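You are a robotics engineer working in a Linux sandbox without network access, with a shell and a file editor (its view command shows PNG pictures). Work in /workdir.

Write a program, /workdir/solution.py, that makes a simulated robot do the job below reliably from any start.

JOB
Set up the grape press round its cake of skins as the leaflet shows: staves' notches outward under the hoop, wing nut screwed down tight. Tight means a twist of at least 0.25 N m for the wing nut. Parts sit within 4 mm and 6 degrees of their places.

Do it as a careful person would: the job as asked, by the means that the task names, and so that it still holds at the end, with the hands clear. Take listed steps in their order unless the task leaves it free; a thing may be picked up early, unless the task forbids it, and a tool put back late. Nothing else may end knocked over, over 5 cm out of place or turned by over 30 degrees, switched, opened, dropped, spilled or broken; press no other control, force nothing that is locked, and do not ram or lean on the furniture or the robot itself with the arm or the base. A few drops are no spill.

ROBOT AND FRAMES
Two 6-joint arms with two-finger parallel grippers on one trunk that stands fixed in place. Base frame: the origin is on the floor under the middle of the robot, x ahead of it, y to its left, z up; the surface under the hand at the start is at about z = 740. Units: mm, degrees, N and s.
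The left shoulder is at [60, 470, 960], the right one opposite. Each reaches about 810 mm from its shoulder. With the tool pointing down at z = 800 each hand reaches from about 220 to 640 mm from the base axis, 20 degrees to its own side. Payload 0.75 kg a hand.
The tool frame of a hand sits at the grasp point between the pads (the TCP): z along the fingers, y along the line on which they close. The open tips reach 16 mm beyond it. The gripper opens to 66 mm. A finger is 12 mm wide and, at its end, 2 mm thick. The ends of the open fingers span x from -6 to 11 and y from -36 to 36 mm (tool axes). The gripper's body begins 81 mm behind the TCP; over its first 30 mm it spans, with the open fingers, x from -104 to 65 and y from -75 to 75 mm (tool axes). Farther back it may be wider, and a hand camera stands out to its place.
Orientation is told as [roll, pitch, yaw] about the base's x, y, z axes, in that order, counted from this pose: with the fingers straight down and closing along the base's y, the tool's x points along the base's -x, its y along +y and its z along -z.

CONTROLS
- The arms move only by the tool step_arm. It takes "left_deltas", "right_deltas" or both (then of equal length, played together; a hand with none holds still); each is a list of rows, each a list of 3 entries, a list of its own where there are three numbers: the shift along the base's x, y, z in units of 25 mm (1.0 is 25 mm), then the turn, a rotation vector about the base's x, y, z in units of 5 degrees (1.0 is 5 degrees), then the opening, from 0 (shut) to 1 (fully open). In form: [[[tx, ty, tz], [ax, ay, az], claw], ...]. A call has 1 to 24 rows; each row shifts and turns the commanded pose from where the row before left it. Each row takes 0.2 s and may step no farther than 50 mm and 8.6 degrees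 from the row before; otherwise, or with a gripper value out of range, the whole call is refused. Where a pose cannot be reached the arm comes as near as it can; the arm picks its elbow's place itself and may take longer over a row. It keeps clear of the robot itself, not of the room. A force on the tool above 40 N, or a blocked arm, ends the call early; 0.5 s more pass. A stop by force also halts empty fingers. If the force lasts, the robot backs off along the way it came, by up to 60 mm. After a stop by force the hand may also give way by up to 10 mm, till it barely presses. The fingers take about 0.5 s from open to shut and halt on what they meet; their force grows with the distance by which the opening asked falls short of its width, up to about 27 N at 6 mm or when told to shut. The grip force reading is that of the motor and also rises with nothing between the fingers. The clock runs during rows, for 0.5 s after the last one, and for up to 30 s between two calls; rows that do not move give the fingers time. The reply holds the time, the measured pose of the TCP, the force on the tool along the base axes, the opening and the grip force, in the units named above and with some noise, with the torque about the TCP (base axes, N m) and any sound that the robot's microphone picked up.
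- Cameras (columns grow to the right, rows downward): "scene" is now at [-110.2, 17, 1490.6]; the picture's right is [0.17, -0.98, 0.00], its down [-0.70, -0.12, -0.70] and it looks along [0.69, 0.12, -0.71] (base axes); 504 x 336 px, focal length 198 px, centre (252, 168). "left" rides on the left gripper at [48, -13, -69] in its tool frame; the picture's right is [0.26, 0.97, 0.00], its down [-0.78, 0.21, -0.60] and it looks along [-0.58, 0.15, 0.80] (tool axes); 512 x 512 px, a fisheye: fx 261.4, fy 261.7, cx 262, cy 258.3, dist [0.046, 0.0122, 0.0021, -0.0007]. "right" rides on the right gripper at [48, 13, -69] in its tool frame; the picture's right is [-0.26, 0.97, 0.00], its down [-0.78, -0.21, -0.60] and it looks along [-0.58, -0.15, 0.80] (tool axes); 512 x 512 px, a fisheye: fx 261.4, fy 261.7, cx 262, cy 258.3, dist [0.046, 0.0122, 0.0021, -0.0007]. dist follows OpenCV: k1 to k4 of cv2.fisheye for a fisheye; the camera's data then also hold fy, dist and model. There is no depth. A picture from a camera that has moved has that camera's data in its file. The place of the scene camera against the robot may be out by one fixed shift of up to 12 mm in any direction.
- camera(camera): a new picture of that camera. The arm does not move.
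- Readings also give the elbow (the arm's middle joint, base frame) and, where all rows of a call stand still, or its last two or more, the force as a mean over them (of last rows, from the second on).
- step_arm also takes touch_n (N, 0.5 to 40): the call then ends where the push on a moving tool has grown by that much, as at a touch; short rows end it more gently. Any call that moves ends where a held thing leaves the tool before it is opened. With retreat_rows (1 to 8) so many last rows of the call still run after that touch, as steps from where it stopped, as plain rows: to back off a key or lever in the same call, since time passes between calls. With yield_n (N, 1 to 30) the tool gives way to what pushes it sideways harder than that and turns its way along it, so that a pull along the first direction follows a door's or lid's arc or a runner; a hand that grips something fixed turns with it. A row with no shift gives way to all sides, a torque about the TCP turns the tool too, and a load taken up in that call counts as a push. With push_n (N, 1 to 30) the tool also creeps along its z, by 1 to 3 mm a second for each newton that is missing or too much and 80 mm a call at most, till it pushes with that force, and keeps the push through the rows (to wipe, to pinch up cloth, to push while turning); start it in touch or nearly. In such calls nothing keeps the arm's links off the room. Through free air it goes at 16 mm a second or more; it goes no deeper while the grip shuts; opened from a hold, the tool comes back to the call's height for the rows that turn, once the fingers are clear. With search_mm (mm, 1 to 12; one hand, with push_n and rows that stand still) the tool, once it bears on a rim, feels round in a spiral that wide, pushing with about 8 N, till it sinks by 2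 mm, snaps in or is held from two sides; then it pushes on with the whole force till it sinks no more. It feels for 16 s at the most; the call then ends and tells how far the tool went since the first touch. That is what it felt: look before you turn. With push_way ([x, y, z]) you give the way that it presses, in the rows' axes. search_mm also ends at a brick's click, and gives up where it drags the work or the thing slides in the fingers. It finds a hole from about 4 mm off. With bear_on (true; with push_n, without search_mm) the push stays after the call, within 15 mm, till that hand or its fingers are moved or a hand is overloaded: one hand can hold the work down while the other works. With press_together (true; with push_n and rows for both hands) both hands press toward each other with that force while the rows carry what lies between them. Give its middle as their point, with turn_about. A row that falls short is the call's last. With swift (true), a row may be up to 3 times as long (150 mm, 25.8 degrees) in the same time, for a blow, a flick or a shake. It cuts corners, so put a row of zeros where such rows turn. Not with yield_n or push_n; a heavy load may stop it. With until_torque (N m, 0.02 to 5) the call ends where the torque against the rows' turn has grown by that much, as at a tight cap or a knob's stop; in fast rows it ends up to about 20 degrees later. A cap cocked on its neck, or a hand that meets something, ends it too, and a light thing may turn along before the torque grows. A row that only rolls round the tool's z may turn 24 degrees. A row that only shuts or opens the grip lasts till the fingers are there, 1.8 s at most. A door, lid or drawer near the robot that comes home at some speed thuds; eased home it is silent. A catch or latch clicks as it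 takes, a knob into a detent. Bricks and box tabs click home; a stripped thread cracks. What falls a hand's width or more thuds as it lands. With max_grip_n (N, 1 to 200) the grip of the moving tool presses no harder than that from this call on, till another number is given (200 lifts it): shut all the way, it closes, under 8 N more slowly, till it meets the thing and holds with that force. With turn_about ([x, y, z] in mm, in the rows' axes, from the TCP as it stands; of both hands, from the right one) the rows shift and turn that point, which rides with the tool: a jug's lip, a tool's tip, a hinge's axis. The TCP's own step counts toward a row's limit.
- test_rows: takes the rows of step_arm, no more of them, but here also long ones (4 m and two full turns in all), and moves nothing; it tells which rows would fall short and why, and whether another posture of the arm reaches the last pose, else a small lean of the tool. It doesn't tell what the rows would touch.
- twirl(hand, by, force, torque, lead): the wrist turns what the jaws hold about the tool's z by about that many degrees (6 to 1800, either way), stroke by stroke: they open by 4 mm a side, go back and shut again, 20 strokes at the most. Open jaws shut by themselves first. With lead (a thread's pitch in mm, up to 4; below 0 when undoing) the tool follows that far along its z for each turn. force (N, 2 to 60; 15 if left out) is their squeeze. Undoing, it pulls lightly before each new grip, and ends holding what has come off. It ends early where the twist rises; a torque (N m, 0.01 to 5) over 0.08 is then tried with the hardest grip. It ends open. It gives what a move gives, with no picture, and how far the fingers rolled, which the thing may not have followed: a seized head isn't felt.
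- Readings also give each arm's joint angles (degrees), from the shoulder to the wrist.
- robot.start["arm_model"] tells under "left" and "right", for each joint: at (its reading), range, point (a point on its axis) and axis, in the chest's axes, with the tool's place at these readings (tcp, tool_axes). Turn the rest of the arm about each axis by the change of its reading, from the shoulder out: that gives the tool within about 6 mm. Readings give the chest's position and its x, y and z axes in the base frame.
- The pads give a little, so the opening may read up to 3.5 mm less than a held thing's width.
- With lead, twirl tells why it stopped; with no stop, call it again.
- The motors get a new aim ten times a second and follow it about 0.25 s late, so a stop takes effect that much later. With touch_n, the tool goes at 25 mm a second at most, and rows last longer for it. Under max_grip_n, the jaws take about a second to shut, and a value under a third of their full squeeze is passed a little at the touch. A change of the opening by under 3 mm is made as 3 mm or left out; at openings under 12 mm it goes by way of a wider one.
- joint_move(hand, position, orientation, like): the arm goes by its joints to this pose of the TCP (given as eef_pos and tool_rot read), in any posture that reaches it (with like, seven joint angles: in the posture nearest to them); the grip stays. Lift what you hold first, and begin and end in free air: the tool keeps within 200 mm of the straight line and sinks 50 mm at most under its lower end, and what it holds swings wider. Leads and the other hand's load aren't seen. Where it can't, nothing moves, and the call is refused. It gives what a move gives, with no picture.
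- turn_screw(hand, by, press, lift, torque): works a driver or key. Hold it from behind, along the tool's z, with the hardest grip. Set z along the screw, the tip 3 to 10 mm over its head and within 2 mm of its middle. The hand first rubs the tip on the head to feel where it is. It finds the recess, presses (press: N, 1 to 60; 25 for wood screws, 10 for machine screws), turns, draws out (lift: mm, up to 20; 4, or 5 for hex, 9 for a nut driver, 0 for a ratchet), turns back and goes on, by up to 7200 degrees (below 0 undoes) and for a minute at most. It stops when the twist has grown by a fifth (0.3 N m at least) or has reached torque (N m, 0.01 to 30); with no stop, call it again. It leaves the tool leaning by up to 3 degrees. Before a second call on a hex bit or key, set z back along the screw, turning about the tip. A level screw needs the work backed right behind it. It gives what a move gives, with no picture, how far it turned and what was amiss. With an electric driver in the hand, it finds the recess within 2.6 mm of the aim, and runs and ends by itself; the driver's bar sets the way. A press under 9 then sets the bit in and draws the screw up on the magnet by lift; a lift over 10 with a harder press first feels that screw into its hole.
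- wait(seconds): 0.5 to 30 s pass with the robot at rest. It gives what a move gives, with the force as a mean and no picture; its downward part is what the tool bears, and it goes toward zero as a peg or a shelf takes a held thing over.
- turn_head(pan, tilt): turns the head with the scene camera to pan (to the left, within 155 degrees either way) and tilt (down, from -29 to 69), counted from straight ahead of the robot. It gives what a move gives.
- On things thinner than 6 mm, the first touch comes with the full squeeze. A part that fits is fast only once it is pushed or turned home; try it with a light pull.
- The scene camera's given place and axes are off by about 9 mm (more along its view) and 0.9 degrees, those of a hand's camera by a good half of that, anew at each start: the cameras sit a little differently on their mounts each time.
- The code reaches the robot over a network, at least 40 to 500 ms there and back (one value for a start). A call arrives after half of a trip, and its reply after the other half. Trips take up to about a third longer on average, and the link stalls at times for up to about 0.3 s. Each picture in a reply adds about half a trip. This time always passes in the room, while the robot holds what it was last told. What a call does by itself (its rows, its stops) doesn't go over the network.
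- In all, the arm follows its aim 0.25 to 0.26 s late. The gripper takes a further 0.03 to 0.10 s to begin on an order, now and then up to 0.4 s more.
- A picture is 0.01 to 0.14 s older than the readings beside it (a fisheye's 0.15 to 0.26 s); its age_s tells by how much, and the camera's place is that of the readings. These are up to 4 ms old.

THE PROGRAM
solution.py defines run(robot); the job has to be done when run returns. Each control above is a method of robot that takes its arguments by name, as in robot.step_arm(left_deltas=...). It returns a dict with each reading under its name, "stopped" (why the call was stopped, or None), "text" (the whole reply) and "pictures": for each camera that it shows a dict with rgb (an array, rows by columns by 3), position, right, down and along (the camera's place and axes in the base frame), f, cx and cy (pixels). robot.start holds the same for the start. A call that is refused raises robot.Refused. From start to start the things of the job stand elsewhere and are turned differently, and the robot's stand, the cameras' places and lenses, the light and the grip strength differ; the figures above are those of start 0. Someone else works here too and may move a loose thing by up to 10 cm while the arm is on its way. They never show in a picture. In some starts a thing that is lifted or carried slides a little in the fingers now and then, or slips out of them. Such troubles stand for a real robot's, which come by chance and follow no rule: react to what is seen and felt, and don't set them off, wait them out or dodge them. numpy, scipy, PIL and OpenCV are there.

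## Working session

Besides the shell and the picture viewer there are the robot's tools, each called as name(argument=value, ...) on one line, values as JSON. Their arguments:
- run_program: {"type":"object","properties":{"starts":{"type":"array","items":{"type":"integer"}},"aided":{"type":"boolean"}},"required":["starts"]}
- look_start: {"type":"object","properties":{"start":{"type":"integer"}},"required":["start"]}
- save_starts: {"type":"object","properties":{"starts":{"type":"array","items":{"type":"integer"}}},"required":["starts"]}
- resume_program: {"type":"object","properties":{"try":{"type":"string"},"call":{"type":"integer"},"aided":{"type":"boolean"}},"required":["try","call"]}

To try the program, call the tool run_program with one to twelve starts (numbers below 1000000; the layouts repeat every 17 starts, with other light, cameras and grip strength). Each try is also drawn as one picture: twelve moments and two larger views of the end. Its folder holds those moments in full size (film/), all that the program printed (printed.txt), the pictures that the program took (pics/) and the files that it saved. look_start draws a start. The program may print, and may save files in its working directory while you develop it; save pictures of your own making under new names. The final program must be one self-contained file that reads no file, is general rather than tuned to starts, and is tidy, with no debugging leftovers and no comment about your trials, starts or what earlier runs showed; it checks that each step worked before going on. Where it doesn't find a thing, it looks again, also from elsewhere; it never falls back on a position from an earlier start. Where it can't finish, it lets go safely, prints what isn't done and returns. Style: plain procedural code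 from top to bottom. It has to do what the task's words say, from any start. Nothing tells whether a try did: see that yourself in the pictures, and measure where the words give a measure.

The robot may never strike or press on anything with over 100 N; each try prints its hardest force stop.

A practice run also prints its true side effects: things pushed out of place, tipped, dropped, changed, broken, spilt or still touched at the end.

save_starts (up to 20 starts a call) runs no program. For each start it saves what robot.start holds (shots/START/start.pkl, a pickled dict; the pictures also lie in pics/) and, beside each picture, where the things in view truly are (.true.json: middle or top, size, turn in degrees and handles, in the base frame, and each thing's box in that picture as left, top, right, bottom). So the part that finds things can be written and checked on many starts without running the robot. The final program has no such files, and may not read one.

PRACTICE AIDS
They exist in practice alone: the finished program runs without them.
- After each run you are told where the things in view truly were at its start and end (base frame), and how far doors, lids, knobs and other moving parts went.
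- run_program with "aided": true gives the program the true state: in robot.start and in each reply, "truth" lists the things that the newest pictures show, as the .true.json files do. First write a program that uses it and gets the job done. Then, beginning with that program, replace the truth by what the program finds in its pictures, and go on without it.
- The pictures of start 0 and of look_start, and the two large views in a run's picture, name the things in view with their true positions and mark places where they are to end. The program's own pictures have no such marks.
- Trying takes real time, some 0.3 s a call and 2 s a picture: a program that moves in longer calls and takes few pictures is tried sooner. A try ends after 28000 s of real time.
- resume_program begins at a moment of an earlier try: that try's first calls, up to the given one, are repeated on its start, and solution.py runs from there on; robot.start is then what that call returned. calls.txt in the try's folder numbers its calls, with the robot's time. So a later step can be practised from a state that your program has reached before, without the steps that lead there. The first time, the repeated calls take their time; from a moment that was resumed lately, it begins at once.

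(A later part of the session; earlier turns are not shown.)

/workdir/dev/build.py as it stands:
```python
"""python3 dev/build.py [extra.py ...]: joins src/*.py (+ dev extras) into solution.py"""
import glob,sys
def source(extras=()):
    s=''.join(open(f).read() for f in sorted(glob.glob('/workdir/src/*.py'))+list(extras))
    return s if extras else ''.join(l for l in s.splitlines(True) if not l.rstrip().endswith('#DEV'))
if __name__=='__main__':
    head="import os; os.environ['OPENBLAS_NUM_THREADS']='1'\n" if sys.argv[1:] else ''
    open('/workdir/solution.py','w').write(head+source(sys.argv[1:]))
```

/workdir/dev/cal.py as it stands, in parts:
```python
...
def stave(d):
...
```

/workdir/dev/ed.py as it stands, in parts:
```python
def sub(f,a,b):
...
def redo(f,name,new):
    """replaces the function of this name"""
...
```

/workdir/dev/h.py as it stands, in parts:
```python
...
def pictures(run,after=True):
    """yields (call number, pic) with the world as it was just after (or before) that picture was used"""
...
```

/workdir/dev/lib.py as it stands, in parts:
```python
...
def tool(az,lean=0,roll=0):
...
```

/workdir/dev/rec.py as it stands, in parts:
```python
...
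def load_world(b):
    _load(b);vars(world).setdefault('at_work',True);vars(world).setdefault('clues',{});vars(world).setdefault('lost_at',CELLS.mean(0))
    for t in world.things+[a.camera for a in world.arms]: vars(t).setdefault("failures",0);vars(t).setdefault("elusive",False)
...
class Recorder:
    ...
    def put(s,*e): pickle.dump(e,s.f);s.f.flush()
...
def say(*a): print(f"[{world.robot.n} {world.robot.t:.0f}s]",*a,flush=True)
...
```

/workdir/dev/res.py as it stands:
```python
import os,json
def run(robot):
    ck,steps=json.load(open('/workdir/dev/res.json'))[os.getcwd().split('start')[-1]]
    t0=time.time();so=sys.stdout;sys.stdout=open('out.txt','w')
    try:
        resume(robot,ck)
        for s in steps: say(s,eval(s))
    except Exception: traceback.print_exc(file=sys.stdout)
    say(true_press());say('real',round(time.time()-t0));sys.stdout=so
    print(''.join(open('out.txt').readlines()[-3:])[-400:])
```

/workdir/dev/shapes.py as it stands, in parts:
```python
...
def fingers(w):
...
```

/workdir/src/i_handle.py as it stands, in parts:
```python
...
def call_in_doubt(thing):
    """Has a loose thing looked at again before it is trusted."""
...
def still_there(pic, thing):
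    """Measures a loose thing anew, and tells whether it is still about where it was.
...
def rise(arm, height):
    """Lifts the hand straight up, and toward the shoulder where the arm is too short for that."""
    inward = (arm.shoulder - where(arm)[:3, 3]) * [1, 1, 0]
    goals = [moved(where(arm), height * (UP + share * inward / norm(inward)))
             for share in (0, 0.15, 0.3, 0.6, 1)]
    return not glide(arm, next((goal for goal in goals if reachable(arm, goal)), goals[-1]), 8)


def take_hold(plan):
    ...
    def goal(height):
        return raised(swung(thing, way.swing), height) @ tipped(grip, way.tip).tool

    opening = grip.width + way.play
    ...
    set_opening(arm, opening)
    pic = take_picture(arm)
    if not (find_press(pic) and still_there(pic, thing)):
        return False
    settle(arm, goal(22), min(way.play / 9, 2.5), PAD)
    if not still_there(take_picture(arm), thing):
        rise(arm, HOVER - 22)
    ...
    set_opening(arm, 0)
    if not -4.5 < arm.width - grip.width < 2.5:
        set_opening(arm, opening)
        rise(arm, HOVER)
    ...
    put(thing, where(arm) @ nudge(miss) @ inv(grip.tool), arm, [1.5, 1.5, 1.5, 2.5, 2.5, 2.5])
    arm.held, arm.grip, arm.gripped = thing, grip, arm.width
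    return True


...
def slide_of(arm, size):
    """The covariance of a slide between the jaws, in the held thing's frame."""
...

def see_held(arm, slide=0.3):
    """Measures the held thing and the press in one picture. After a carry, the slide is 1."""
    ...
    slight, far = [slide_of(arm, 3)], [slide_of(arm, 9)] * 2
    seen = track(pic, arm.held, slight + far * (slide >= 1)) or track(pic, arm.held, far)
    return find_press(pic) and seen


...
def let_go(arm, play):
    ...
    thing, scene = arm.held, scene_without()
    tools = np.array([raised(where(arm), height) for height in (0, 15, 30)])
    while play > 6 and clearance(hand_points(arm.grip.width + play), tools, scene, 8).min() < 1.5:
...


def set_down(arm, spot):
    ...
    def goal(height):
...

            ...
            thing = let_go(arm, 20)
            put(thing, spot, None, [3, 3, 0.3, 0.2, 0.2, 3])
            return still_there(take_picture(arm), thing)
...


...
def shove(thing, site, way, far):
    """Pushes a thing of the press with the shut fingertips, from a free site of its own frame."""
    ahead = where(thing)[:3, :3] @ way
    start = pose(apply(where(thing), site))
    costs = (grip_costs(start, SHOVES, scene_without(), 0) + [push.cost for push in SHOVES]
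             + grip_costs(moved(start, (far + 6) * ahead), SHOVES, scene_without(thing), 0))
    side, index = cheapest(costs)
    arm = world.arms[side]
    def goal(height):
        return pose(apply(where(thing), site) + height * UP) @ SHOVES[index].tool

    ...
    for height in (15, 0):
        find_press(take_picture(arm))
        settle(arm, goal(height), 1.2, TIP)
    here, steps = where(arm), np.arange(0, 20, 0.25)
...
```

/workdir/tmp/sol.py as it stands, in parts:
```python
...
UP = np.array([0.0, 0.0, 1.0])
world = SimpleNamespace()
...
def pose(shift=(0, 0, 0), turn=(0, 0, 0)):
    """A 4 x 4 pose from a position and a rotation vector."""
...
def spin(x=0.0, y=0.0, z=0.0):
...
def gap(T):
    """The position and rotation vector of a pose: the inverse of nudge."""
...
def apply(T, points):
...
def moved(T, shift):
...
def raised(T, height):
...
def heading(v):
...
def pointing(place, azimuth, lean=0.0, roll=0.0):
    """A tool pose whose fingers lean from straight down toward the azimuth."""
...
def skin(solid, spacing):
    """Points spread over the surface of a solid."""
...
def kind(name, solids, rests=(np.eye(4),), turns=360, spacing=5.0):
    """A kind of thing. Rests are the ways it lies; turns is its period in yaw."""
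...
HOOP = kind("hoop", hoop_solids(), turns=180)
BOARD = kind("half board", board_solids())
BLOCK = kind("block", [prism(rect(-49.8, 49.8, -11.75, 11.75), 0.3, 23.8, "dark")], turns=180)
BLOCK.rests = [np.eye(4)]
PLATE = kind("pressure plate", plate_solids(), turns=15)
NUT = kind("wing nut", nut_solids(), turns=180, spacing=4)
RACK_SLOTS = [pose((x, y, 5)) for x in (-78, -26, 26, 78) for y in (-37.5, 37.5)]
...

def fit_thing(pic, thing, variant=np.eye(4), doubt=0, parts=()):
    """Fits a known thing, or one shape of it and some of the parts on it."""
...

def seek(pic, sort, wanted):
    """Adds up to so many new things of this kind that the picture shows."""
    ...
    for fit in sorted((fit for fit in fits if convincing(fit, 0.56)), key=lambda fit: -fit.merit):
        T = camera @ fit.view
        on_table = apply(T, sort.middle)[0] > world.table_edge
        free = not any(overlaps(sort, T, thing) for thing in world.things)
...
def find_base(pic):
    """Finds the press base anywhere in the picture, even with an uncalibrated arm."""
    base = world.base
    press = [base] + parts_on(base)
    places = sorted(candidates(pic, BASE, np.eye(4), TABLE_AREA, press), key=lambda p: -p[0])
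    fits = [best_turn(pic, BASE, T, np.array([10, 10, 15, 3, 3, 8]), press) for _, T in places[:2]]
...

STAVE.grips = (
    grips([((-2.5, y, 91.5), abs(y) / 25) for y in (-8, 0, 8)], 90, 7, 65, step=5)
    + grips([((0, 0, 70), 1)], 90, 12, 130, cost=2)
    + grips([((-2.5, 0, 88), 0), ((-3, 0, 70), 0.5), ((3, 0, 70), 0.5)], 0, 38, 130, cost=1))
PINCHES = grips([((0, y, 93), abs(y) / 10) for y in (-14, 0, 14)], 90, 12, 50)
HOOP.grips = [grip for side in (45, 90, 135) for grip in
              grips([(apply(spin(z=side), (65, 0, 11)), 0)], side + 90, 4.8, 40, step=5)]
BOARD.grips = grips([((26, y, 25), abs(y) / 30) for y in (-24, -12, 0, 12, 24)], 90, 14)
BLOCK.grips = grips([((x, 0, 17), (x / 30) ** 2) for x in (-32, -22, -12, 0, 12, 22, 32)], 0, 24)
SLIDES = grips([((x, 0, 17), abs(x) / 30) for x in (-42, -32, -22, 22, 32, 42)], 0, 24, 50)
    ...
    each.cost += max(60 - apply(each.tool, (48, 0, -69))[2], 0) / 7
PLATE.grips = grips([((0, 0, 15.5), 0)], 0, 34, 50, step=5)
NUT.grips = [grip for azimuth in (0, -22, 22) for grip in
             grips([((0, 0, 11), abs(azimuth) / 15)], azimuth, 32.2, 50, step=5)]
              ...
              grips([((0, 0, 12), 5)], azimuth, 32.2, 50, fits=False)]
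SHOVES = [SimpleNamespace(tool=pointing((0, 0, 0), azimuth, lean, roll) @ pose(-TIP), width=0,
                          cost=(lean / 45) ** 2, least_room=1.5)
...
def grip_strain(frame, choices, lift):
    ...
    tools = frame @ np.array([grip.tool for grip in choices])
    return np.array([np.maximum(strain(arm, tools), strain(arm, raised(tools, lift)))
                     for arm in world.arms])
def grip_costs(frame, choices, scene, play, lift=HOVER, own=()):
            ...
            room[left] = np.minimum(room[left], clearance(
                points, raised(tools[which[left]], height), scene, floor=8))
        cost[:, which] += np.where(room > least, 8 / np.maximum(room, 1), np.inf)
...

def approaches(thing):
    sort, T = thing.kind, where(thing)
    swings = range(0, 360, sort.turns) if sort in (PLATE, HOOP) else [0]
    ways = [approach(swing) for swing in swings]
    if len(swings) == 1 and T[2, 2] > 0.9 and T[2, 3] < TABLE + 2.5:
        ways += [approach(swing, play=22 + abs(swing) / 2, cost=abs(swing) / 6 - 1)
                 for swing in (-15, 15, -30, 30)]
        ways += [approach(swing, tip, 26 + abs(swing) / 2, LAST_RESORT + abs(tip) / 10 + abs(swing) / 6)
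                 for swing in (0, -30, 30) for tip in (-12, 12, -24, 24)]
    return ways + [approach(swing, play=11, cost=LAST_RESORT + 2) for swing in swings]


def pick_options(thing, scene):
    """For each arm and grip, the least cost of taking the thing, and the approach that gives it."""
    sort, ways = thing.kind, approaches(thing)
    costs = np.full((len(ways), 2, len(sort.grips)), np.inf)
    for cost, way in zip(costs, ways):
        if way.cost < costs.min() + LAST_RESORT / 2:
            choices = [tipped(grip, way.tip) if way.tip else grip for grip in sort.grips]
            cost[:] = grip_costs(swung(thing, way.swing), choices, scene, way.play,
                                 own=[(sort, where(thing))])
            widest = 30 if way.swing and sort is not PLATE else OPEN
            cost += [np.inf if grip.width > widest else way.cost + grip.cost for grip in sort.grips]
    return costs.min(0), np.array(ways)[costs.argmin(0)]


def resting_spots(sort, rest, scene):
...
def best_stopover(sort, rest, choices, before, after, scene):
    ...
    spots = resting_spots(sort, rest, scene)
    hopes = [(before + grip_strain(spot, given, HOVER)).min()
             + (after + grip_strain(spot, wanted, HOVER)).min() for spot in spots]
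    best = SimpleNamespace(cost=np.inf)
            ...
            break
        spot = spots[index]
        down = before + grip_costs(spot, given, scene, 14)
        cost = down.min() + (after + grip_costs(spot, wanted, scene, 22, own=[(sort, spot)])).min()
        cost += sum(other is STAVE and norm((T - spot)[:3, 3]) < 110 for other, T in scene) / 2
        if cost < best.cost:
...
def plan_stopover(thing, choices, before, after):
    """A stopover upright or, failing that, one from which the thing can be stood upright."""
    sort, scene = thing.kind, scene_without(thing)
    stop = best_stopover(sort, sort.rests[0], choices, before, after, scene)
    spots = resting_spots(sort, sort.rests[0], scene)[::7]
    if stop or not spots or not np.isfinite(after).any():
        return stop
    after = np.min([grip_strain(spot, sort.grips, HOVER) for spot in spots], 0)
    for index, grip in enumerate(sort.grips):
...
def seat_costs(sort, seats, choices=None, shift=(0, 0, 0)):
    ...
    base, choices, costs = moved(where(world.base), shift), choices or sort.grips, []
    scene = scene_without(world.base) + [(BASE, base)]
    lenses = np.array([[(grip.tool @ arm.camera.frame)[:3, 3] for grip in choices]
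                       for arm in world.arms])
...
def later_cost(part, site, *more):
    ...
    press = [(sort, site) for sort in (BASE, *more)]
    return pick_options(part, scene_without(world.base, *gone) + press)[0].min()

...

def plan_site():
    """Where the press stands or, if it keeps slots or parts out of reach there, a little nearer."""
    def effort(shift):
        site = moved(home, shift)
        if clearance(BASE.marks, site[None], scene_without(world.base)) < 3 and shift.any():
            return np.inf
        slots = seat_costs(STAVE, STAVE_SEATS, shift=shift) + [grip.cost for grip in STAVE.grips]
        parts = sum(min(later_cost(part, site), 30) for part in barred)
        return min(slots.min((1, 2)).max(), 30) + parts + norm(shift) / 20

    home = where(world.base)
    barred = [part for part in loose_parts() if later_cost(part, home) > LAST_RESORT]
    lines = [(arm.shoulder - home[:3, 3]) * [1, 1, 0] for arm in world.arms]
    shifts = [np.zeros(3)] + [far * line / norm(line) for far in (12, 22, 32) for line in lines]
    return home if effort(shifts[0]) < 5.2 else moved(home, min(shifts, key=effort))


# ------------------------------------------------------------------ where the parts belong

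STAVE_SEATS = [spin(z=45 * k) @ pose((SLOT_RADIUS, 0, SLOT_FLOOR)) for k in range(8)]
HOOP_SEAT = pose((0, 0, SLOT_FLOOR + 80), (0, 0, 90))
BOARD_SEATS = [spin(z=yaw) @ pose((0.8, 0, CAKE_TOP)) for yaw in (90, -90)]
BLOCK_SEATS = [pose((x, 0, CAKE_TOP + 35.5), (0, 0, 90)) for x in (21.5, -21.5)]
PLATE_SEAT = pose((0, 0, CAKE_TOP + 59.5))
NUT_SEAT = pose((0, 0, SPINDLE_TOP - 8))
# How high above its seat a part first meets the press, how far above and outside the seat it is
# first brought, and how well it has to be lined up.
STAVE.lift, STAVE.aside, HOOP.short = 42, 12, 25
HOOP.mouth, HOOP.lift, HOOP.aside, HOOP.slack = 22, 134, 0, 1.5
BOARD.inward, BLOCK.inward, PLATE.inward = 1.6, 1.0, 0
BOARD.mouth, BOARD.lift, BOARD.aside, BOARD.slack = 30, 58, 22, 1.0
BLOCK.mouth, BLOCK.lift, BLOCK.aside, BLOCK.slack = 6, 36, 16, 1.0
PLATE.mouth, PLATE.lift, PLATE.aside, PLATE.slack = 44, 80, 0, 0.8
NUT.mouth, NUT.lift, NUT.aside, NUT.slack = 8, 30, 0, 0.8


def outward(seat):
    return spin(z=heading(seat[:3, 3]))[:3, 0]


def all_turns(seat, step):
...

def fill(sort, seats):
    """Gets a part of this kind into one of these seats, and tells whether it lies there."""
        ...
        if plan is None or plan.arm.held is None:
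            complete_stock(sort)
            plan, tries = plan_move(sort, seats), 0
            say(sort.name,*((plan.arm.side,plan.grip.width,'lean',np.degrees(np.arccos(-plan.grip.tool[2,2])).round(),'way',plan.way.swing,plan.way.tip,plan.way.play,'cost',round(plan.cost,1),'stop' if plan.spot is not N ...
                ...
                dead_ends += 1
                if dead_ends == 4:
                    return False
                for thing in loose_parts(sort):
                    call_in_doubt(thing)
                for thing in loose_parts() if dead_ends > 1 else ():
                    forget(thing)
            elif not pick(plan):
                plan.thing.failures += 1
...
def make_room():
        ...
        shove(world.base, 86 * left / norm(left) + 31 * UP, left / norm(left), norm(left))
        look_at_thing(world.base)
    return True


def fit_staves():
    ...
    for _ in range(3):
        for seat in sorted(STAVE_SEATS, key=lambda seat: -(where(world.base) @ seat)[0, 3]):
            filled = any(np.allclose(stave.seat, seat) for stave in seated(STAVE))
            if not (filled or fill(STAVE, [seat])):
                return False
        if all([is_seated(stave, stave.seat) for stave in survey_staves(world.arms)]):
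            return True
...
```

```bash
cd /workdir/dev; cat > e46.py <<'EOF'
from ed import *
# ---- shapes
redo('b','kind','''def kind(name, solids, rests=(np.eye(4),), slopes=(), turns=360, spacing=5.0):
    """A kind of thing. Rests are the ways it lies, slopes are tilts from which it settles
    upright, and turns is its period in yaw."""
    cloud = np.vstack([skin(solid, spacing) for solid in solids])
    corners, middle = np.vstack([s.corners for s in solids]), (cloud.min(0) + cloud.max(0)) / 2
    rests, slopes = ([raised(R, -apply(R, corners)[:, 2].min()) for R in each]
                     for each in (rests, slopes))
    return SimpleNamespace(
        name=name, solids=solids, stuff=solids[0].stuff, rests=rests, slopes=slopes, turns=turns,
        cloud=cloud, marks=cloud[::2], middle=middle, radius=norm(cloud - middle, axis=1).max(),
        short=0, grips=[])
''')
sub('b','BOARD = kind("half board", board_solids())','BOARD = kind("half board", board_solids(), slopes=[spin(y=38), spin(y=-38)])')
sub('b','plate_solids(), turns=15)','plate_solids(), slopes=[spin(y=38)], turns=15)')
sub('b','nut_solids(), turns=180, spacing=4)','nut_solids(), slopes=[spin(x=35), spin(x=-35)], turns=180, spacing=4)')
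# ---- vision: symmetric things are taken as upright
sub('d','''        T = camera @ fit.view
        on_table''','''        T = most_upright(sort, camera @ fit.view)
        on_table''')
sub('d','''def seek(pic''','''def most_upright(sort, T):
    """Of the ways in which a thing can be rolled over and look the same, the most upright one."""
    rolls = range(0, 360, {BLOCK.name: 90, HOOP.name: 180}.get(sort.name, 360))
    return max((T @ pose(sort.middle, (roll, 0, 0)) @ pose(-sort.middle) for roll in rolls),
               key=lambda rolled: rolled[2, 2])


def seek(pic''')
# ---- grips
sub('g','''STAVE.grips = (''','''def side_grips(sites, width):
    """Grips on both faces of a flat thing, from these sites and azimuths, to turn it over."""
    return [SimpleNamespace(tool=pointing(site, azimuth + skew, 90, roll) @ pose(-PAD), width=width,
                            cost=3 + (skew / 45) ** 2, least_room=1.5, fits=False)
            for site, azimuth in sites for skew in range(-45, 46, 15) for roll in (-90, 90)]


STAVE.grips = (''')
sub('g','''((3, 0, 70), 0.5)], 0, 38, 130, cost=1))
''','''((3, 0, 70), 0.5)], 0, 38, 130, cost=1))
STAVE.grips += [grip for azimuth, width in ((0, 38), (90, 12)) for grip in
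                grips([((0, 0, 18), 5), ((0, 0, 45), 4)], azimuth, width, 120, step=20, fits=False)]
''')
sub('g','''BLOCK.grips = grips(''','''BOARD.grips += side_grips([((9, -26, 6.5), 0), ((9, 26, 6.5), 0), ((43.5, 0, 6.5), 180)], 13)
BLOCK.grips = grips(''')
sub('g','''0, 34, 50, step=5)
''','''0, 34, 50, step=5) + side_grips([((-25, 0, 3), 0)], 6)
''')
sub('g','''SHOVES = [''','''NUT.grips += side_grips([((0, -11, 9.75), 90), ((0, 11, 9.75), -90)], 19.5)
SHOVES = [''')
redo('g','tipped','''def tipped(thing, grip, angle):
    """A grip with its jaws out of level by this angle or, if they close upright, slanting by it."""
    up, pad = where(thing)[2, :3], apply(grip.tool, PAD)
    axis = np.cross(up, grip.tool[:3, 1])
    if norm(axis) < 0.5:
        turn = pose(pad, angle * grip.tool[:3, 0])
    else:
        turn = pose(pad + abs(angle) / 7 * up, angle * axis)
    return SimpleNamespace(tool=turn @ pose(-pad) @ grip.tool, width=grip.width,
                           least_room=grip.least_room)


def is_slanting(tools):
    """Whether one finger is underneath the other."""
    return np.abs(tools[..., 2:3, 1:2]) > 0.47


def backed(tools, distance):
    """Tool poses drawn off a thing: straight up or, if the jaws are slanting, along the fingers."""
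    return np.where(is_slanting(tools), tools @ pose((0, 0, -distance)), raised(tools, distance))
''')
sub('g','strain(arm, raised(tools, lift))','strain(arm, backed(tools, lift))')
sub('g','points, raised(tools[which[left]], height)','points, backed(tools[which[left]], height)')
redo('g','approaches','''def approaches(thing):
    """The ways of aiming the jaws at a thing as it lies, the likeliest first."""
    sort, T = thing.kind, where(thing)
    swings = range(0, 360, sort.turns) if sort in (PLATE, HOOP) else [0]
    ways = [approach(swing) for swing in swings]
    if sort.slopes and T[2, 2] < -0.9:
        ways += [approach(swing, tip, play, 4)
                 for swing in swings for tip in (-45, 45) for play in (20, 25)]
    elif len(swings) == 1 and lies_flat(thing):
        upright = T[2, 2] > 0.9
        ways += [approach(swing, play=22 + abs(swing) / 2, cost=abs(swing) / 6 - 1)
                 for swing in (-15, 15, -30, 30) if upright]
        ways += [approach(swing, tip, 26 + abs(swing) / 2,
                          LAST_RESORT + abs(tip) / 10 + abs(swing) / 6)
                 for swing in (0, -30, 30) for tip in (-12, 12, -24, 24) if upright or not swing]
    return ways + [approach(swing, play=11, cost=LAST_RESORT + 2) for swing in swings]


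def suits(way, grip, sort):
    """Wide jaws can't swing a thing round, and only side grips may slant steeply."""
    swings = not way.swing or sort is PLATE or grip.width < 30
    return swings and (abs(way.tip) < 30 or abs(grip.tool[2, 1]) > 0.9)
''')
redo('g','pick_options','''def pick_options(thing, scene):
    """For each arm and grip, the least cost of taking the thing, and the approach that gives it."""
    sort, ways = thing.kind, approaches(thing)
    costs = np.full((len(ways), 2, len(sort.grips)), np.inf)
    for cost, way in zip(costs, ways):
        if way.cost < costs.min() + LAST_RESORT / 2:
            which = [index for index, grip in enumerate(sort.grips) if suits(way, grip, sort)]
            choices = [sort.grips[index] for index in which]
            cost[:, which] = [way.cost + grip.cost for grip in choices] + grip_costs(
                swung(thing, way.swing),
                [tipped(thing, grip, way.tip) for grip in choices] if way.tip else choices,
                scene, way.play, own=[(sort, where(thing))])
    return costs.min(0), np.array(ways)[costs.argmin(0)]
''')
sub('g','''    hopes = [(before + grip_strain(spot, given, HOVER)).min()
             + (after + grip_strain(spot, wanted, HOVER)).min() for spot in spots]''',
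'''    hopes = [(before + grip_strain(spot, given, HOVER)).min()
             + (after + grip_strain(resting(sort, spot), wanted, HOVER)).min() for spot in spots]''')
sub('g','''        spot = spots[index]
        down = before + grip_costs(spot, given, scene, 14)
        cost = down.min() + (after + grip_costs(spot, wanted, scene, 22, own=[(sort, spot)])).min()
''','''        spot, settled = spots[index], resting(sort, spots[index])
        down = before + grip_costs(spot, given, scene, 14)
        if down.min() == np.inf:
            continue
        again = after + grip_costs(settled, wanted, scene, 22, own=[(sort, settled)])
        cost = down.min() + again.min()
''')
sub('g','''    """A stopover upright or, failing that, one from which the thing can be stood upright."""
    sort, scene = thing.kind, scene_without(thing)
    stop = best_stopover(sort, sort.rests[0], choices, before, after, scene)
    spots = resting_spots(sort, sort.rests[0], scene)[::7]
    if stop or not spots or not np.isfinite(after).any():
        return stop
''','''    """A stopover that leaves the thing upright or, failing that, easy to stand upright."""
    sort, scene = thing.kind, scene_without(thing)
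    for rest in sort.rests[:1] + sort.slopes:
        stop = best_stopover(sort, rest, choices, before, after, scene)
        if stop:
            return stop
    spots = resting_spots(sort, sort.rests[0], scene)[::7]
    if not spots or not np.isfinite(after).any():
        return None
''')
sub('g','''    scene = scene_without(world.base) + [(BASE, base)]
''','''    scene = scene_without(*whole_press())
    scene += [(thing.kind, moved(where(thing), shift)) for thing in whole_press()]
''')
sub('d','''def fit_thing(''','''def whole_press():
    return [world.base] + parts_on(world.base)


def fit_thing(''')
sub('d','''    base = world.base
    press = [base] + parts_on(base)
''','''    base, press = world.base, whole_press()
''')
sub('g','scene_without(world.base, *gone) + press','scene_without(*whole_press(), *gone) + press')
redo('g','plan_site','''def plan_site():
    """Where the press stands or, if it keeps slots or parts out of reach there, a little nearer."""
    def effort(shift):
        site = moved(home, shift)
        if clearance(BASE.marks, site[None], scene_without(*whole_press())) < 3 and shift.any():
            return np.inf
        slots = [(costs + [grip.cost for grip in STAVE.grips]).min()
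                 for costs in seat_costs(STAVE, empty_slots(), shift=shift)]
        parts = sum(min(later_cost(part, site), 30) for part in barred)
        return min(max(slots, default=0), 30) + parts + norm(shift) / 20 + 12 * (norm(shift) > 41)

    home = where(world.base)
    barred = [part for part in loose_parts() if later_cost(part, home) > LAST_RESORT]
    lines = [(arm.shoulder - home[:3, 3]) * [1, 1, 0] for arm in world.arms]
    shifts = [far * line / norm(line) for far in (12, 22, 32, 40, 70) for line in lines]
    stay = np.zeros(3)
    return home if effort(stay) < 5.2 else moved(home, min([stay] + shifts, key=effort))


def shove_costs(thing, site, way, far):
    """For each arm and shove, the cost of pushing a thing from a site of its own frame."""
    start, ahead = pose(apply(where(thing), site)), where(thing)[:3, :3] @ way
    return (grip_costs(start, SHOVES, scene_without(), 0) + [push.cost for push in SHOVES]
            + grip_costs(moved(start, (far + 6) * ahead), SHOVES, scene_without(thing), 0))


def plan_push(thing, far):
    """From which site and which way to push a thing that no grip can take, to give it room."""
    sort, T, scene = thing.kind, where(thing), scene_without(thing)
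    middle, best = middle_of(thing), SimpleNamespace(cost=np.inf)
    body = apply(T, sort.cloud) - middle
    lengthwise = heading(np.linalg.svd(body[:, :2], full_matrices=False)[2][0])
    for azimuth in lengthwise + np.arange(0, 360, 22.5):
        way, across = spin(z=azimuth)[:3, :2].T
        path = np.array([moved(T, share * far * way) for share in np.linspace(0, 1, 4)])
        room = clearances(sort.marks, path, scene)[:-1].min(0)
        if room.min() < min(room[0], 2) - 1.5 or (middle + far * way)[0] < world.table_edge + 60:
            continue
        behind = (body[np.abs(body @ across) < 8] @ way).min() - 7
        site = apply(inv(T), middle + behind * way + (body[:, 2].min() + 5) * UP)
        cost = shove_costs(thing, site, way @ T[:3, :3], far).min()
        if cost < best.cost:
            pushed = SimpleNamespace(kind=sort, frame=path[-1], parent=None)
            cost += min(pick_options(pushed, scene)[0].min(), 45 - room[-1])
            if cost < best.cost:
                best = SimpleNamespace(cost=cost, site=site, way=way @ T[:3, :3])
    return best if best.cost < np.inf else None
''')
sub('g','''def outward(seat):''','''def empty_slots():
    return [seat for seat in STAVE_SEATS
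            if not any(np.allclose(stave.seat, seat) for stave in seated(STAVE))]


def outward(seat):''')
# ---- handling
sub('i','''    """Lifts the hand straight up, and toward the shoulder where the arm is too short for that."""
''','''    """Lifts the hand straight up, and toward the shoulder where the arm is too short for that.
    A finger that may be underneath something is drawn out first."""
    if arm.held is None and is_slanting(where(arm)):
        glide(arm, backed(where(arm), 25), 6)
''')
sub('i','''        return raised(swung(thing, way.swing), height) @ tipped(grip, way.tip).tool
''','''        return backed(swung(thing, way.swing) @ tipped(thing, grip, way.tip).tool, height)
''')
sub('i','''    if not -4.5 < arm.width - grip.width < 2.5:
''','''    if not -4.5 < arm.width - grip.width < (way.play if abs(way.tip) > 30 else 2.5):
''')
sub('i','arm.held, arm.grip, arm.gripped = thing, grip, arm.width','arm.held, arm.grip, arm.gripped = thing, grip, min(arm.width, grip.width)')
sub('i','''def see_held(''','''def find_in_hand(pic, arm):
    """Finds a held thing that has swung far round between the pads."""
    pad = inv(arm.held.frame) @ pose(PAD)
    swings = [pad @ spin(y=angle) @ inv(pad) for angle in range(-90, 91, 15)]
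    fit, swing = best_variant(pic, arm.held, swings, slide_of(arm, 4))
    if not convincing(fit, 0.56):
        return False
    say('  SWUNG',gap(swing))#DEV
    put(arm.held, where(arm.held) @ swing, arm, [1, 1, 1, 1.5, 1.5, 1.5])
    world.cov[arm.held.at, arm.held.at] += slide_of(arm, 4)
    return track(pic, arm.held)


def see_held(''')
sub('i','''    seen = track(pic, arm.held, slight + far * (slide >= 1)) or track(pic, arm.held, far)
''','''    seen = (track(pic, arm.held, slight + far * (slide >= 1)) or track(pic, arm.held, far)
            or find_in_hand(pic, arm))
''')
sub('i','''    tools = np.array([raised(where(arm), height) for height in (0, 15, 30)])''','''    tools = np.array([backed(where(arm), height) for height in (0, 15, 30)])''')
sub('i','''            put(thing, spot, None, [3, 3, 0.3, 0.2, 0.2, 3])''','''            put(thing, resting(thing.kind, spot), None, [3, 3, 0.3, 0.2, 0.2, 3])''')
sub('i','''    """Pushes a thing of the press with the shut fingertips, from a free site of its own frame."""
    ahead = where(thing)[:3, :3] @ way
    start = pose(apply(where(thing), site))
    costs = (grip_costs(start, SHOVES, scene_without(), 0) + [push.cost for push in SHOVES]
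             + grip_costs(moved(start, (far + 6) * ahead), SHOVES, scene_without(thing), 0))
''','''    """Pushes a thing with the shut fingertips, from a free site of its own frame."""
    ahead, costs = where(thing)[:3, :3] @ way, shove_costs(thing, site, way, far)
''')
sub('i','''        return pose(apply(where(thing), site) + height * UP) @ SHOVES[index].tool''','''        return backed(pose(apply(where(thing), site)) @ SHOVES[index].tool, height)''')
sub('i','''        find_press(take_picture(arm))
        settle(arm, goal(height), 1.2, TIP)''','''        pic = take_picture(arm)
        if not (find_press(pic) and (thing is world.base or still_there(pic, thing))):
            rise(arm, HOVER)
            return False
        settle(arm, goal(height), 1.2, TIP)''')
s=open('/workdir/src/i_handle.py').read()
open('/workdir/src/i_handle.py','w').write(s+'''

def push_free(thing):
    """Pushes a loose thing into the open if no grip can take it where it lies."""
    stuck = pick_options(thing, scene_without(thing))[0].min() == np.inf
    push = stuck and plan_push(thing, 45)
    say('  push',stuck,push)#DEV
    if not (push and shove(thing, push.site, push.way, 45)):
        return False
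    call_in_doubt(thing)
    return True
''')
sub('j','''            complete_stock(sort)
            plan, tries''','''            if norm((where(world.base) - world.site)[:2, 3]) > 20:
                make_room()
            complete_stock(sort)
            plan, tries''')
sub('j','''                if dead_ends == 4:
                    return False
                for thing in loose_parts(sort):
                    call_in_doubt(thing)
                for thing in loose_parts() if dead_ends > 1 else ():
                    forget(thing)
''','''                if dead_ends == 7:
                    return False
                try_afresh(sort, dead_ends)
''')
sub('j','''def fill(sort''','''def try_afresh(sort, dead_ends):
    """When there is no way on: looks closer, pushes a part free, or finds all the parts anew."""
    if dead_ends > 1 and any(push_free(thing) for thing in loose_parts(sort)):
        return
    for thing in loose_parts(sort):
        call_in_doubt(thing)
    for thing in loose_parts() if dead_ends in (3, 5) else ():
        forget(thing)


def fill(sort''')
sub('z','''        look_at_thing(world.base)
    return True''','''        look_at_thing(world.base)
    world.site = where(world.base)
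    return True''')
sub('z','''        for seat in sorted(STAVE_SEATS, key=lambda seat: -(where(world.base) @ seat)[0, 3]):
            filled = any(np.allclose(stave.seat, seat) for stave in seated(STAVE))
            if not (filled or fill(STAVE, [seat])):
                return False
''','''        for seat in sorted(empty_slots(), key=lambda seat: -(where(world.base) @ seat)[0, 3]):
            if not fill(STAVE, [seat]):
                return False
''')
EOF
python3 e46.py && sed -i "s/vars(world).setdefault('lost_at',CELLS.mean(0))/vars(world).setdefault('lost_at',CELLS.mean(0));vars(world).setdefault('site',world.base.frame)/" rec.py && cat > t1.py <<'EOF'
from h import *
for run,n0 in (('044:98',561),('044:99',392),('044:99',389)):
  for n,get in pictures(run):
    if n==n0:
        pic=get();world.robot.t=0
        sort=BOARD if '98' in run else STAVE
        seats=[BOARD_SEATS[1]] if sort is BOARD else empty_slots()
        print(run,[(middle_of(t),where(t)[2,:3].round(2)) for t in loose_parts(sort)])
        t=time.time();p=plan_move(sort,seats);print(time.time()-t)
        if p: print(p.arm.side,p.grip.width,apply(p.grip.tool,PAD),vars(p.way),p.cost,p.spot)
        for th in loose_parts(sort):
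            t=time.time();print(plan_push(th,45),time.time()-t)
EOF
python3 t1.py
```

```text
044:98 [(array([ 397.7, -339.2,  757.2]), array([-0.8,  0. , -0.6]))]
4.9842493534088135
right 13 [ 9.  26.   6.5] {'swing': 0, 'tip': 0, 'play': 22, 'cost': 0} 13.689407671667423 [[   0.4   -0.9    0.3  426.6]
 [   0.7    0.5    0.5 -328.4]
 [  -0.6    0.     0.8  772.3]
 [   0.     0.     0.     1. ]]
namespace(cost=np.float64(6.243622038711475), site=array([37. , 59.3, 26.2]), way=array([-0., -1.,  0.])) 5.392218828201294
044:99 []
0.561293363571167
044:99 [(array([389.4, -85.4, 744.6]), array([-1., -0.,  0.]))]
2.047427177429199
namespace(cost=np.float64(14.762122543539217), site=array([  2.2, -23.5, 107.7]), way=array([-0. ,  0.4, -0.9])) 16.23318600654602
```

```bash
cd /workdir/dev; python3 - <<'EOF'
from ed import *
sub('g','''STAVE.grips += [grip for azimuth, width in ((0, 38), (90, 12)) for grip in
                grips([((0, 0, 18), 5), ((0, 0, 45), 4)], azimuth, width, 120, step=20, fits=False)]
''','''STAVE.grips += [grip for x, azimuth, width in ((-3, 0, 38), (3, 0, 38), (0, 90, 12)) for grip in
                grips([((x, 0, 15), 5), ((x, 0, 45), 4)], azimuth, width, 120, step=20, fits=False)]
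''')
EOF
cat > t2.py <<'EOF'
from h import *
for n,get in pictures('044:99'):
    if n==389:
        pic=get();world.robot.t=0
        th=loose_parts(STAVE)[0];print(where(th),where(world.base)[:3,3],lies_flat(th),[t for t in world.robot.truth if t['name']=='oak stave' and t['tilt']>45])
        c,w=pick_options(th,scene_without(th));print(np.isfinite(c).sum(1))
        for s,g in np.argwhere(np.isfinite(c)): print(s,apply(STAVE.grips[g].tool,PAD),c[s,g].round(1),vars(w[s,g]))
        print(plan_move(STAVE,empty_slots()) is not None)
        G=[g for g in STAVE.grips if g.width==38];tools=where(th)@np.array([g.tool for g in G])
        R=clearances(hand_points(60),tools,scene_without(th),8);names=[k.name for k,T in scene_without(th)]+['plat','table']
        for g,T,r in zip(G,tools,R.T):
            if T[2,2]<-.7 and r[-1]>0: print(apply(g.tool,PAD),T[:3,2],[(names[i],round(r[i],1)) for i in np.flatnonzero(r<3)],[float(strain(a,T).round(1)) for a in world.arms])
EOF
python3 t2.py | head -70
```

```text
[[  0.    0.7   0.7 355.7]
 [ -0.    0.7  -0.7 -47.2]
 [ -1.   -0.    0.  744.1]
 [  0.    0.    0.    1. ]] [509.  -52.8 739.9] True [{'name': 'oak stave', 'centre': [389.0, -77.0, 746.0], 'size': [12.0, 38.0, 102.0], 'yaw': 131.0, 'tilt': 90, 'foot_top_z': [740.0, 752.0]}]
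[2 3]
0 [-3.  0. 15.] 14.2 {'swing': 0, 'tip': 0, 'play': 22, 'cost': 0}
0 [-3.  0. 15.] 15.2 {'swing': 0, 'tip': 0, 'play': 22, 'cost': 0}
1 [-3.  0. 15.] 14.5 {'swing': 0, 'tip': 0, 'play': 22, 'cost': 0}
1 [-3.  0. 15.] 15.2 {'swing': 0, 'tip': 0, 'play': 22, 'cost': 0}
1 [-3.  0. 15.] 13.4 {'swing': 0, 'tip': 0, 'play': 22, 'cost': 0}
True
[-2.5  0.  88. ] [-0.4  0.5 -0.8] [('press base', np.float64(-4.7)), ('stave', np.float64(-3.6)), ('stave', np.float64(-1.4))] [inf, 0.3]
[-2.5  0.  88. ] [-0.3  0.4 -0.9] [('press base', np.float64(-4.7)), ('stave', np.float64(-3.5)), ('stave', np.float64(-2.4))] [inf, 0.1]
[-2.5  0.  88. ] [-0.2  0.2 -0.9] [('press base', np.float64(-4.9)), ('stave', np.float64(-3.4)), ('stave', np.float64(-2.0))] [inf, 0.1]
[-2.5  0.  88. ] [-0.1  0.1 -1. ] [('press base', np.float64(-4.8)), ('stave', np.float64(-3.6)), ('stave', np.float64(1.0))] [inf, 0.0]
[-2.5  0.  88. ] [ 0. -0. -1.] [('press base', np.float64(-4.2)), ('stave', np.float64(-3.6))] [inf, 0.0]
[-2.5  0.  88. ] [ 0.1 -0.1 -1. ] [('press base', np.float64(-4.5)), ('stave', np.float64(-3.1))] [inf, 0.0]
[-2.5  0.  88. ] [ 0.2 -0.3 -0.9] [('press base', np.float64(-4.7)), ('stave', np.float64(-1.6))] [inf, 0.1]
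[-2.5  0.  88. ] [ 0.3 -0.4 -0.9] [('press base', np.float64(-4.9)), ('stave', np.float64(2.0))] [2.5, 0.2]
[-2.5  0.  88. ] [ 0.4 -0.5 -0.8] [('press base', np.float64(-4.4))] [1.6, 0.6]
[-2.5  0.  88. ] [ 0.4 -0.5 -0.8] [('press base', np.float64(-4.1))] [1.7, 0.6]
[-2.5  0.  88. ] [ 0.3 -0.4 -0.9] [('press base', np.float64(-4.9))] [3.5, 0.3]
[-2.5  0.  88. ] [ 0.2 -0.3 -0.9] [('press base', np.float64(-4.7)), ('stave', np.float64(-0.1))] [inf, 0.1]
[-2.5  0.  88. ] [ 0.1 -0.1 -1. ] [('press base', np.float64(-4.4)), ('stave', np.float64(-3.0))] [inf, 0.0]
[-2.5  0.  88. ] [ 0. -0. -1.] [('press base', np.float64(-4.2)), ('stave', np.float64(-3.5))] [inf, 0.0]
[-2.5  0.  88. ] [-0.1  0.1 -1. ] [('press base', np.float64(-4.7)), ('stave', np.float64(-3.6)), ('stave', np.float64(1.9))] [inf, 0.0]
[-2.5  0.  88. ] [-0.2  0.2 -0.9] [('press base', np.float64(-5.0)), ('stave', np.float64(-3.5)), ('stave', np.float64(-1.1))] [inf, 0.0]
[-2.5  0.  88. ] [-0.3  0.4 -0.9] [('press base', np.float64(-4.8)), ('stave', np.float64(-3.6)), ('stave', np.float64(-2.3))] [inf, 0.1]
[-2.5  0.  88. ] [-0.4  0.5 -0.8] [('press base', np.float64(-4.8)), ('stave', np.float64(-3.6)), ('stave', np.float64(-1.1))] [inf, 0.3]
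[-3.  0. 70.] [-0.4  0.5 -0.8] [('press base', np.float64(-4.9)), ('stave', np.float64(-2.8)), ('stave', np.float64(-1.8))] [inf, 0.3]
[-3.  0. 70.] [-0.3  0.4 -0.9] [('press base', np.float64(-5.3)), ('stave', np.float64(-3.5)), ('stave', np.float64(-1.2))] [inf, 0.1]
[-3.  0. 70.] [-0.2  0.2 -0.9] [('press base', np.float64(-4.9)), ('stave', np.float64(-3.1)), ('stave', np.float64(1.1))] [inf, 0.0]
[-3.  0. 70.] [-0.1  0.1 -1. ] [('press base', np.float64(-4.3)), ('stave', np.float64(-2.2))] [inf, 0.0]
[-3.  0. 70.] [ 0. -0. -1.] [('press base', np.float64(-3.9)), ('stave', np.float64(-0.6))] [inf, 0.0]
[-3.  0. 70.] [ 0.1 -0.1 -1. ] [('press base', np.float64(-4.7)), ('stave', np.float64(1.0))] [inf, 0.0]
[-3.  0. 70.] [ 0.2 -0.3 -0.9] [('press base', np.float64(-4.5))] [inf, 0.1]
[-3.  0. 70.] [ 0.3 -0.4 -0.9] [('press base', np.float64(-4.2))] [1.4, 0.3]
[-3.  0. 70.] [ 0.4 -0.5 -0.8] [('press base', np.float64(-4.2))] [1.3, 0.7]
[-3.  0. 70.] [ 0.4 -0.5 -0.8] [('press base', np.float64(-4.0))] [1.4, 0.8]
[-3.  0. 70.] [ 0.3 -0.4 -0.9] [('press base', np.float64(-4.3))] [2.3, 0.3]
[-3.  0. 70.] [ 0.2 -0.3 -0.9] [('press base', np.float64(-4.3))] [inf, 0.1]
[-3.  0. 70.] [ 0.1 -0.1 -1. ] [('press base', np.float64(-4.4))] [inf, 0.1]
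[-3.  0. 70.] [ 0. -0. -1.] [('press base', np.float64(-3.9)), ('stave', np.float64(-1.1))] [inf, 0.0]
[-3.  0. 70.] [-0.1  0.1 -1. ] [('press base', np.float64(-4.7)), ('stave', np.float64(-2.0))] [inf, 0.0]
[-3.  0. 70.] [-0.2  0.2 -0.9] [('press base', np.float64(-4.6)), ('stave', np.float64(-3.0)), ('stave', np.float64(2.0))] [inf, 0.0]
[-3.  0. 70.] [-0.3  0.4 -0.9] [('press base', np.float64(-4.7)), ('stave', np.float64(-3.5)), ('stave', np.float64(-1.9))] [inf, 0.1]
[-3.  0. 70.] [-0.4  0.5 -0.8] [('press base', np.float64(-5.0)), ('stave', np.float64(-2.9)), ('stave', np.float64(-2.4))] [inf, 0.2]
[-3.  0. 15.] [-0.3  0.4 -0.9] [('press base', np.float64(-3.6)), ('stave', np.float64(0.1))] [inf, 0.1]
[-3.  0. 15.] [-0.1  0.1 -1. ] [('press base', np.float64(-1.4))] [inf, 0.0]
[-3.  0. 15.] [ 0.1 -0.1 -1. ] [('press base', np.float64(0.7))] [1.8, 0.1]
[-3.  0. 15.] [ 0.3 -0.4 -0.9] [] [0.4, 0.7]
[-3.  0. 15.] [ 0.3 -0.4 -0.9] [] [0.8, 0.8]
[-3.  0. 15.] [ 0.1 -0.1 -1. ] [('press base', np.float64(2.8))] [inf, 0.1]
[-3.  0. 15.] [-0.1  0.1 -1. ] [('press base', np.float64(-1.1))] [inf, 0.0]
[-3.  0. 15.] [-0.3  0.4 -0.9] [('press base', np.float64(-3.1)), ('stave', np.float64(0.2))] [inf, 0.1]
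[-3.  0. 45.] [-0.3  0.4 -0.9] [('press base', np.float64(-5.8)), ('stave', np.float64(-2.3))] [inf, 0.1]
[-3.  0. 45.] [-0.1  0.1 -1. ] [('press base', np.float64(-4.4)), ('stave', np.float64(0.3))] [inf, 0.0]
[-3.  0. 45.] [ 0.1 -0.1 -1. ] [('press base', np.float64(-4.6))] [inf, 0.1]
[-3.  0. 45.] [ 0.3 -0.4 -0.9] [('press base', np.float64(-3.0))] [0.5, 0.4]
[-3.  0. 45.] [ 0.3 -0.4 -0.9] [('press base', np.float64(-3.1))] [1.2, 0.5]
[-3.  0. 45.] [ 0.1 -0.1 -1. ] [('press base', np.float64(-4.2))] [inf, 0.1]
[-3.  0. 45.] [-0.1  0.1 -1. ] [('press base', np.float64(-4.1)), ('stave', np.float64(0.8))] [inf, 0.0]
[-3.  0. 45.] [-0.3  0.4 -0.9] [('press base', np.float64(-5.6)), ('stave', np.float64(-1.3))] [inf, 0.1]
```

```bash
cd /workdir; cat > dev/res.json <<'EOF'
{"98":["044_start98/ck_board1.pkl",["fill(BOARD,[BOARD_SEATS[1]])"]],
 "99":["044_start99/ck_stave7.pkl",["[forget(t) for t in loose_parts(STAVE)]","setattr(world,'lost_at',np.array([390,-70,790.]))","complete_stock(STAVE)","[middle_of(t) for t in loose_parts(STAVE)]","(lambda t,p:(p,shove(t,p.site,p.way,45),call_in_doubt(t)))(loose_parts(STAVE)[0],plan_push(loose_parts(STAVE)[0],45))","fill(STAVE,empty_slots())"]]}
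EOF
python3 dev/build.py dev/rec.py dev/full.py dev/res.py && tail -3 solution.py
```

```text
    except Exception: traceback.print_exc(file=sys.stdout)
    say(true_press());say('real',round(time.time()-t0));sys.stdout=so
    print(''.join(open('out.txt').readlines()[-3:])[-400:])
```

resume_program(try="044_start98", call=545, aided=true)

```text
start 98: the program ran to its end; ended at 1409 s after 93 calls; force stops 0; side effects: none; picture: runs/045_start98/film.png
truly, at the start (base frame, mm): press base middle [474.0, -107.0, 840.0], turned -1.0 degrees; oak stave middle [461.0, 38.0, 791.0], turned -23.0 degrees; oak stave middle [334.0, -86.0, 791.0], turned 89.0 degrees; oak stave middle [602.0, 261.0, 791.0], turned -139.0 degrees; oak stave middle [522.0, 261.0, 791.0], turned -127.0 degrees; oak stave middle [540.0, 307.0, 791.0], turned -116.0 degrees; oak stave middle [410.0, 44.0, 791.0], turned 20.0 degrees; oak stave middle [508.0, 184.0, 791.0], turned 117.0 degrees; oak stave middle [332.0, 26.0, 791.0], turned -112.0 degrees; iron hoop middle [351.0, -335.0, 749.0], turned -85.0 degrees; half board middle [506.0, -262.0, 760.0], turned -85.0 degrees; dark block middle [629.0, -372.0, 752.0], turned -105.0 degrees; half board middle [513.0, -385.0, 760.0], turned -75.0 degrees; dark block middle [620.0, -525.0, 752.0], turned -58.0 degrees; pressure plate middle [425.0, -526.0, 750.0], turned 26.0 degrees; wing nut middle [567.0, 48.0, 757.0], turned 73.0 degrees
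truly, at the end (base frame, mm): press base middle [474.0, -107.0, 840.0], turned -1.0 degrees; oak stave middle [475.0, -47.0, 817.0], turned 90.0 degrees; oak stave middle [535.0, -108.0, 817.0], turned 0.0 degrees; oak stave middle [430.0, -151.0, 817.0], turned -136.0 degrees; oak stave middle [431.0, -63.0, 817.0], turned 135.0 degrees; oak stave middle [413.0, -106.0, 817.0], turned 180.0 degrees; oak stave middle [473.0, -168.0, 817.0], turned -91.0 degrees; oak stave middle [517.0, -65.0, 817.0], turned 45.0 degrees; oak stave middle [517.0, -151.0, 817.0], turned -46.0 degrees; iron hoop middle [473.0, -108.0, 855.0], turned 90.0 degrees; half board middle [472.0, -134.0, 860.0], turned -91.0 degrees; dark block middle [629.0, -372.0, 752.0], turned -105.0 degrees; half board middle [474.0, -80.0, 860.0], turned 89.0 degrees; dark block middle [620.0, -525.0, 752.0], turned -58.0 degrees; pressure plate middle [425.0, -526.0, 750.0], turned 26.0 degrees; wing nut middle [567.0, 48.0, 757.0], turned 73.0 degrees
[638 1409s] fill(BOARD,[BOARD_SEATS[1]]) True
[638 1409s] base [ 474. -107.] -1.0 est[-2.  -0.5] 60/1 61/0 62/1 62/0 61/0 61/0 60/1 62/0 hoop(-1.0,-1.0,115,1,0) board(-1.5,-27.0,120,0,0) board(-0.5,27.0,120,0,0)
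[638 1409s] real 187
```

resume_program(try="044_start99", call=379, aided=true)

```text
start 99: the program ran to its end; ended at 1142 s after 186 calls; force stops 0; side effects: none; picture: runs/046_start99/film.png
truly, at the start (base frame, mm): press base middle [508.0, -42.0, 840.0], turned -87.0 degrees; oak stave middle [372.0, 64.0, 791.0], turned -13.0 degrees; oak stave middle [311.0, 304.0, 791.0], turned -163.0 degrees; oak stave middle [319.0, 93.0, 791.0], turned -155.0 degrees; oak stave middle [483.0, 410.0, 791.0], turned 131.0 degrees; oak stave middle [581.0, 103.0, 791.0], turned -84.0 degrees; oak stave middle [361.0, -21.0, 791.0], turned -50.0 degrees; oak stave middle [464.0, 107.0, 791.0], turned 108.0 degrees; oak stave middle [578.0, 193.0, 791.0], turned -35.0 degrees; iron hoop middle [381.0, -278.0, 749.0], turned -94.0 degrees; half board middle [601.0, -222.0, 760.0], turned -92.0 degrees; dark block middle [606.0, -418.0, 752.0], turned 43.0 degrees; half board middle [647.0, -318.0, 760.0], turned 108.0 degrees; dark block middle [485.0, -463.0, 752.0], turned -16.0 degrees; pressure plate middle [372.0, -448.0, 750.0], turned 80.0 degrees; wing nut middle [571.0, 265.0, 757.0], turned 22.0 degrees
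truly, at the end (base frame, mm): press base middle [508.0, -42.0, 840.0], turned -87.0 degrees; oak stave middle [569.0, -39.0, 817.0], turned 3.0 degrees; oak stave middle [511.0, -103.0, 817.0], turned -87.0 degrees; oak stave middle [554.0, -83.0, 817.0], turned -42.0 degrees; oak stave middle [504.0, 19.0, 817.0], turned 93.0 degrees; oak stave middle [467.0, -88.0, 817.0], turned -131.0 degrees; oak stave middle [447.0, -46.0, 817.0], turned -177.0 degrees; oak stave middle [548.0, 3.0, 817.0], turned 48.0 degrees; oak stave middle [463.0, -2.0, 817.0], turned 138.0 degrees; iron hoop middle [381.0, -278.0, 749.0], turned -94.0 degrees; half board middle [601.0, -222.0, 760.0], turned -92.0 degrees; dark block middle [606.0, -418.0, 752.0], turned 43.0 degrees; half board middle [647.0, -318.0, 760.0], turned 108.0 degrees; dark block middle [485.0, -463.0, 752.0], turned -16.0 degrees; pressure plate middle [372.0, -448.0, 750.0], turned 80.0 degrees; wing nut middle [571.0, 265.0, 757.0], turned 22.0 degrees
[565 1142s] fill(STAVE,empty_slots()) True
[565 1142s] base [508. -42.] -87.0 est[  0.5 -10.8] 61/0 61/0 62/0 61/0 62/0 61/0 60/0 60/0
[565 1142s] real 337
```

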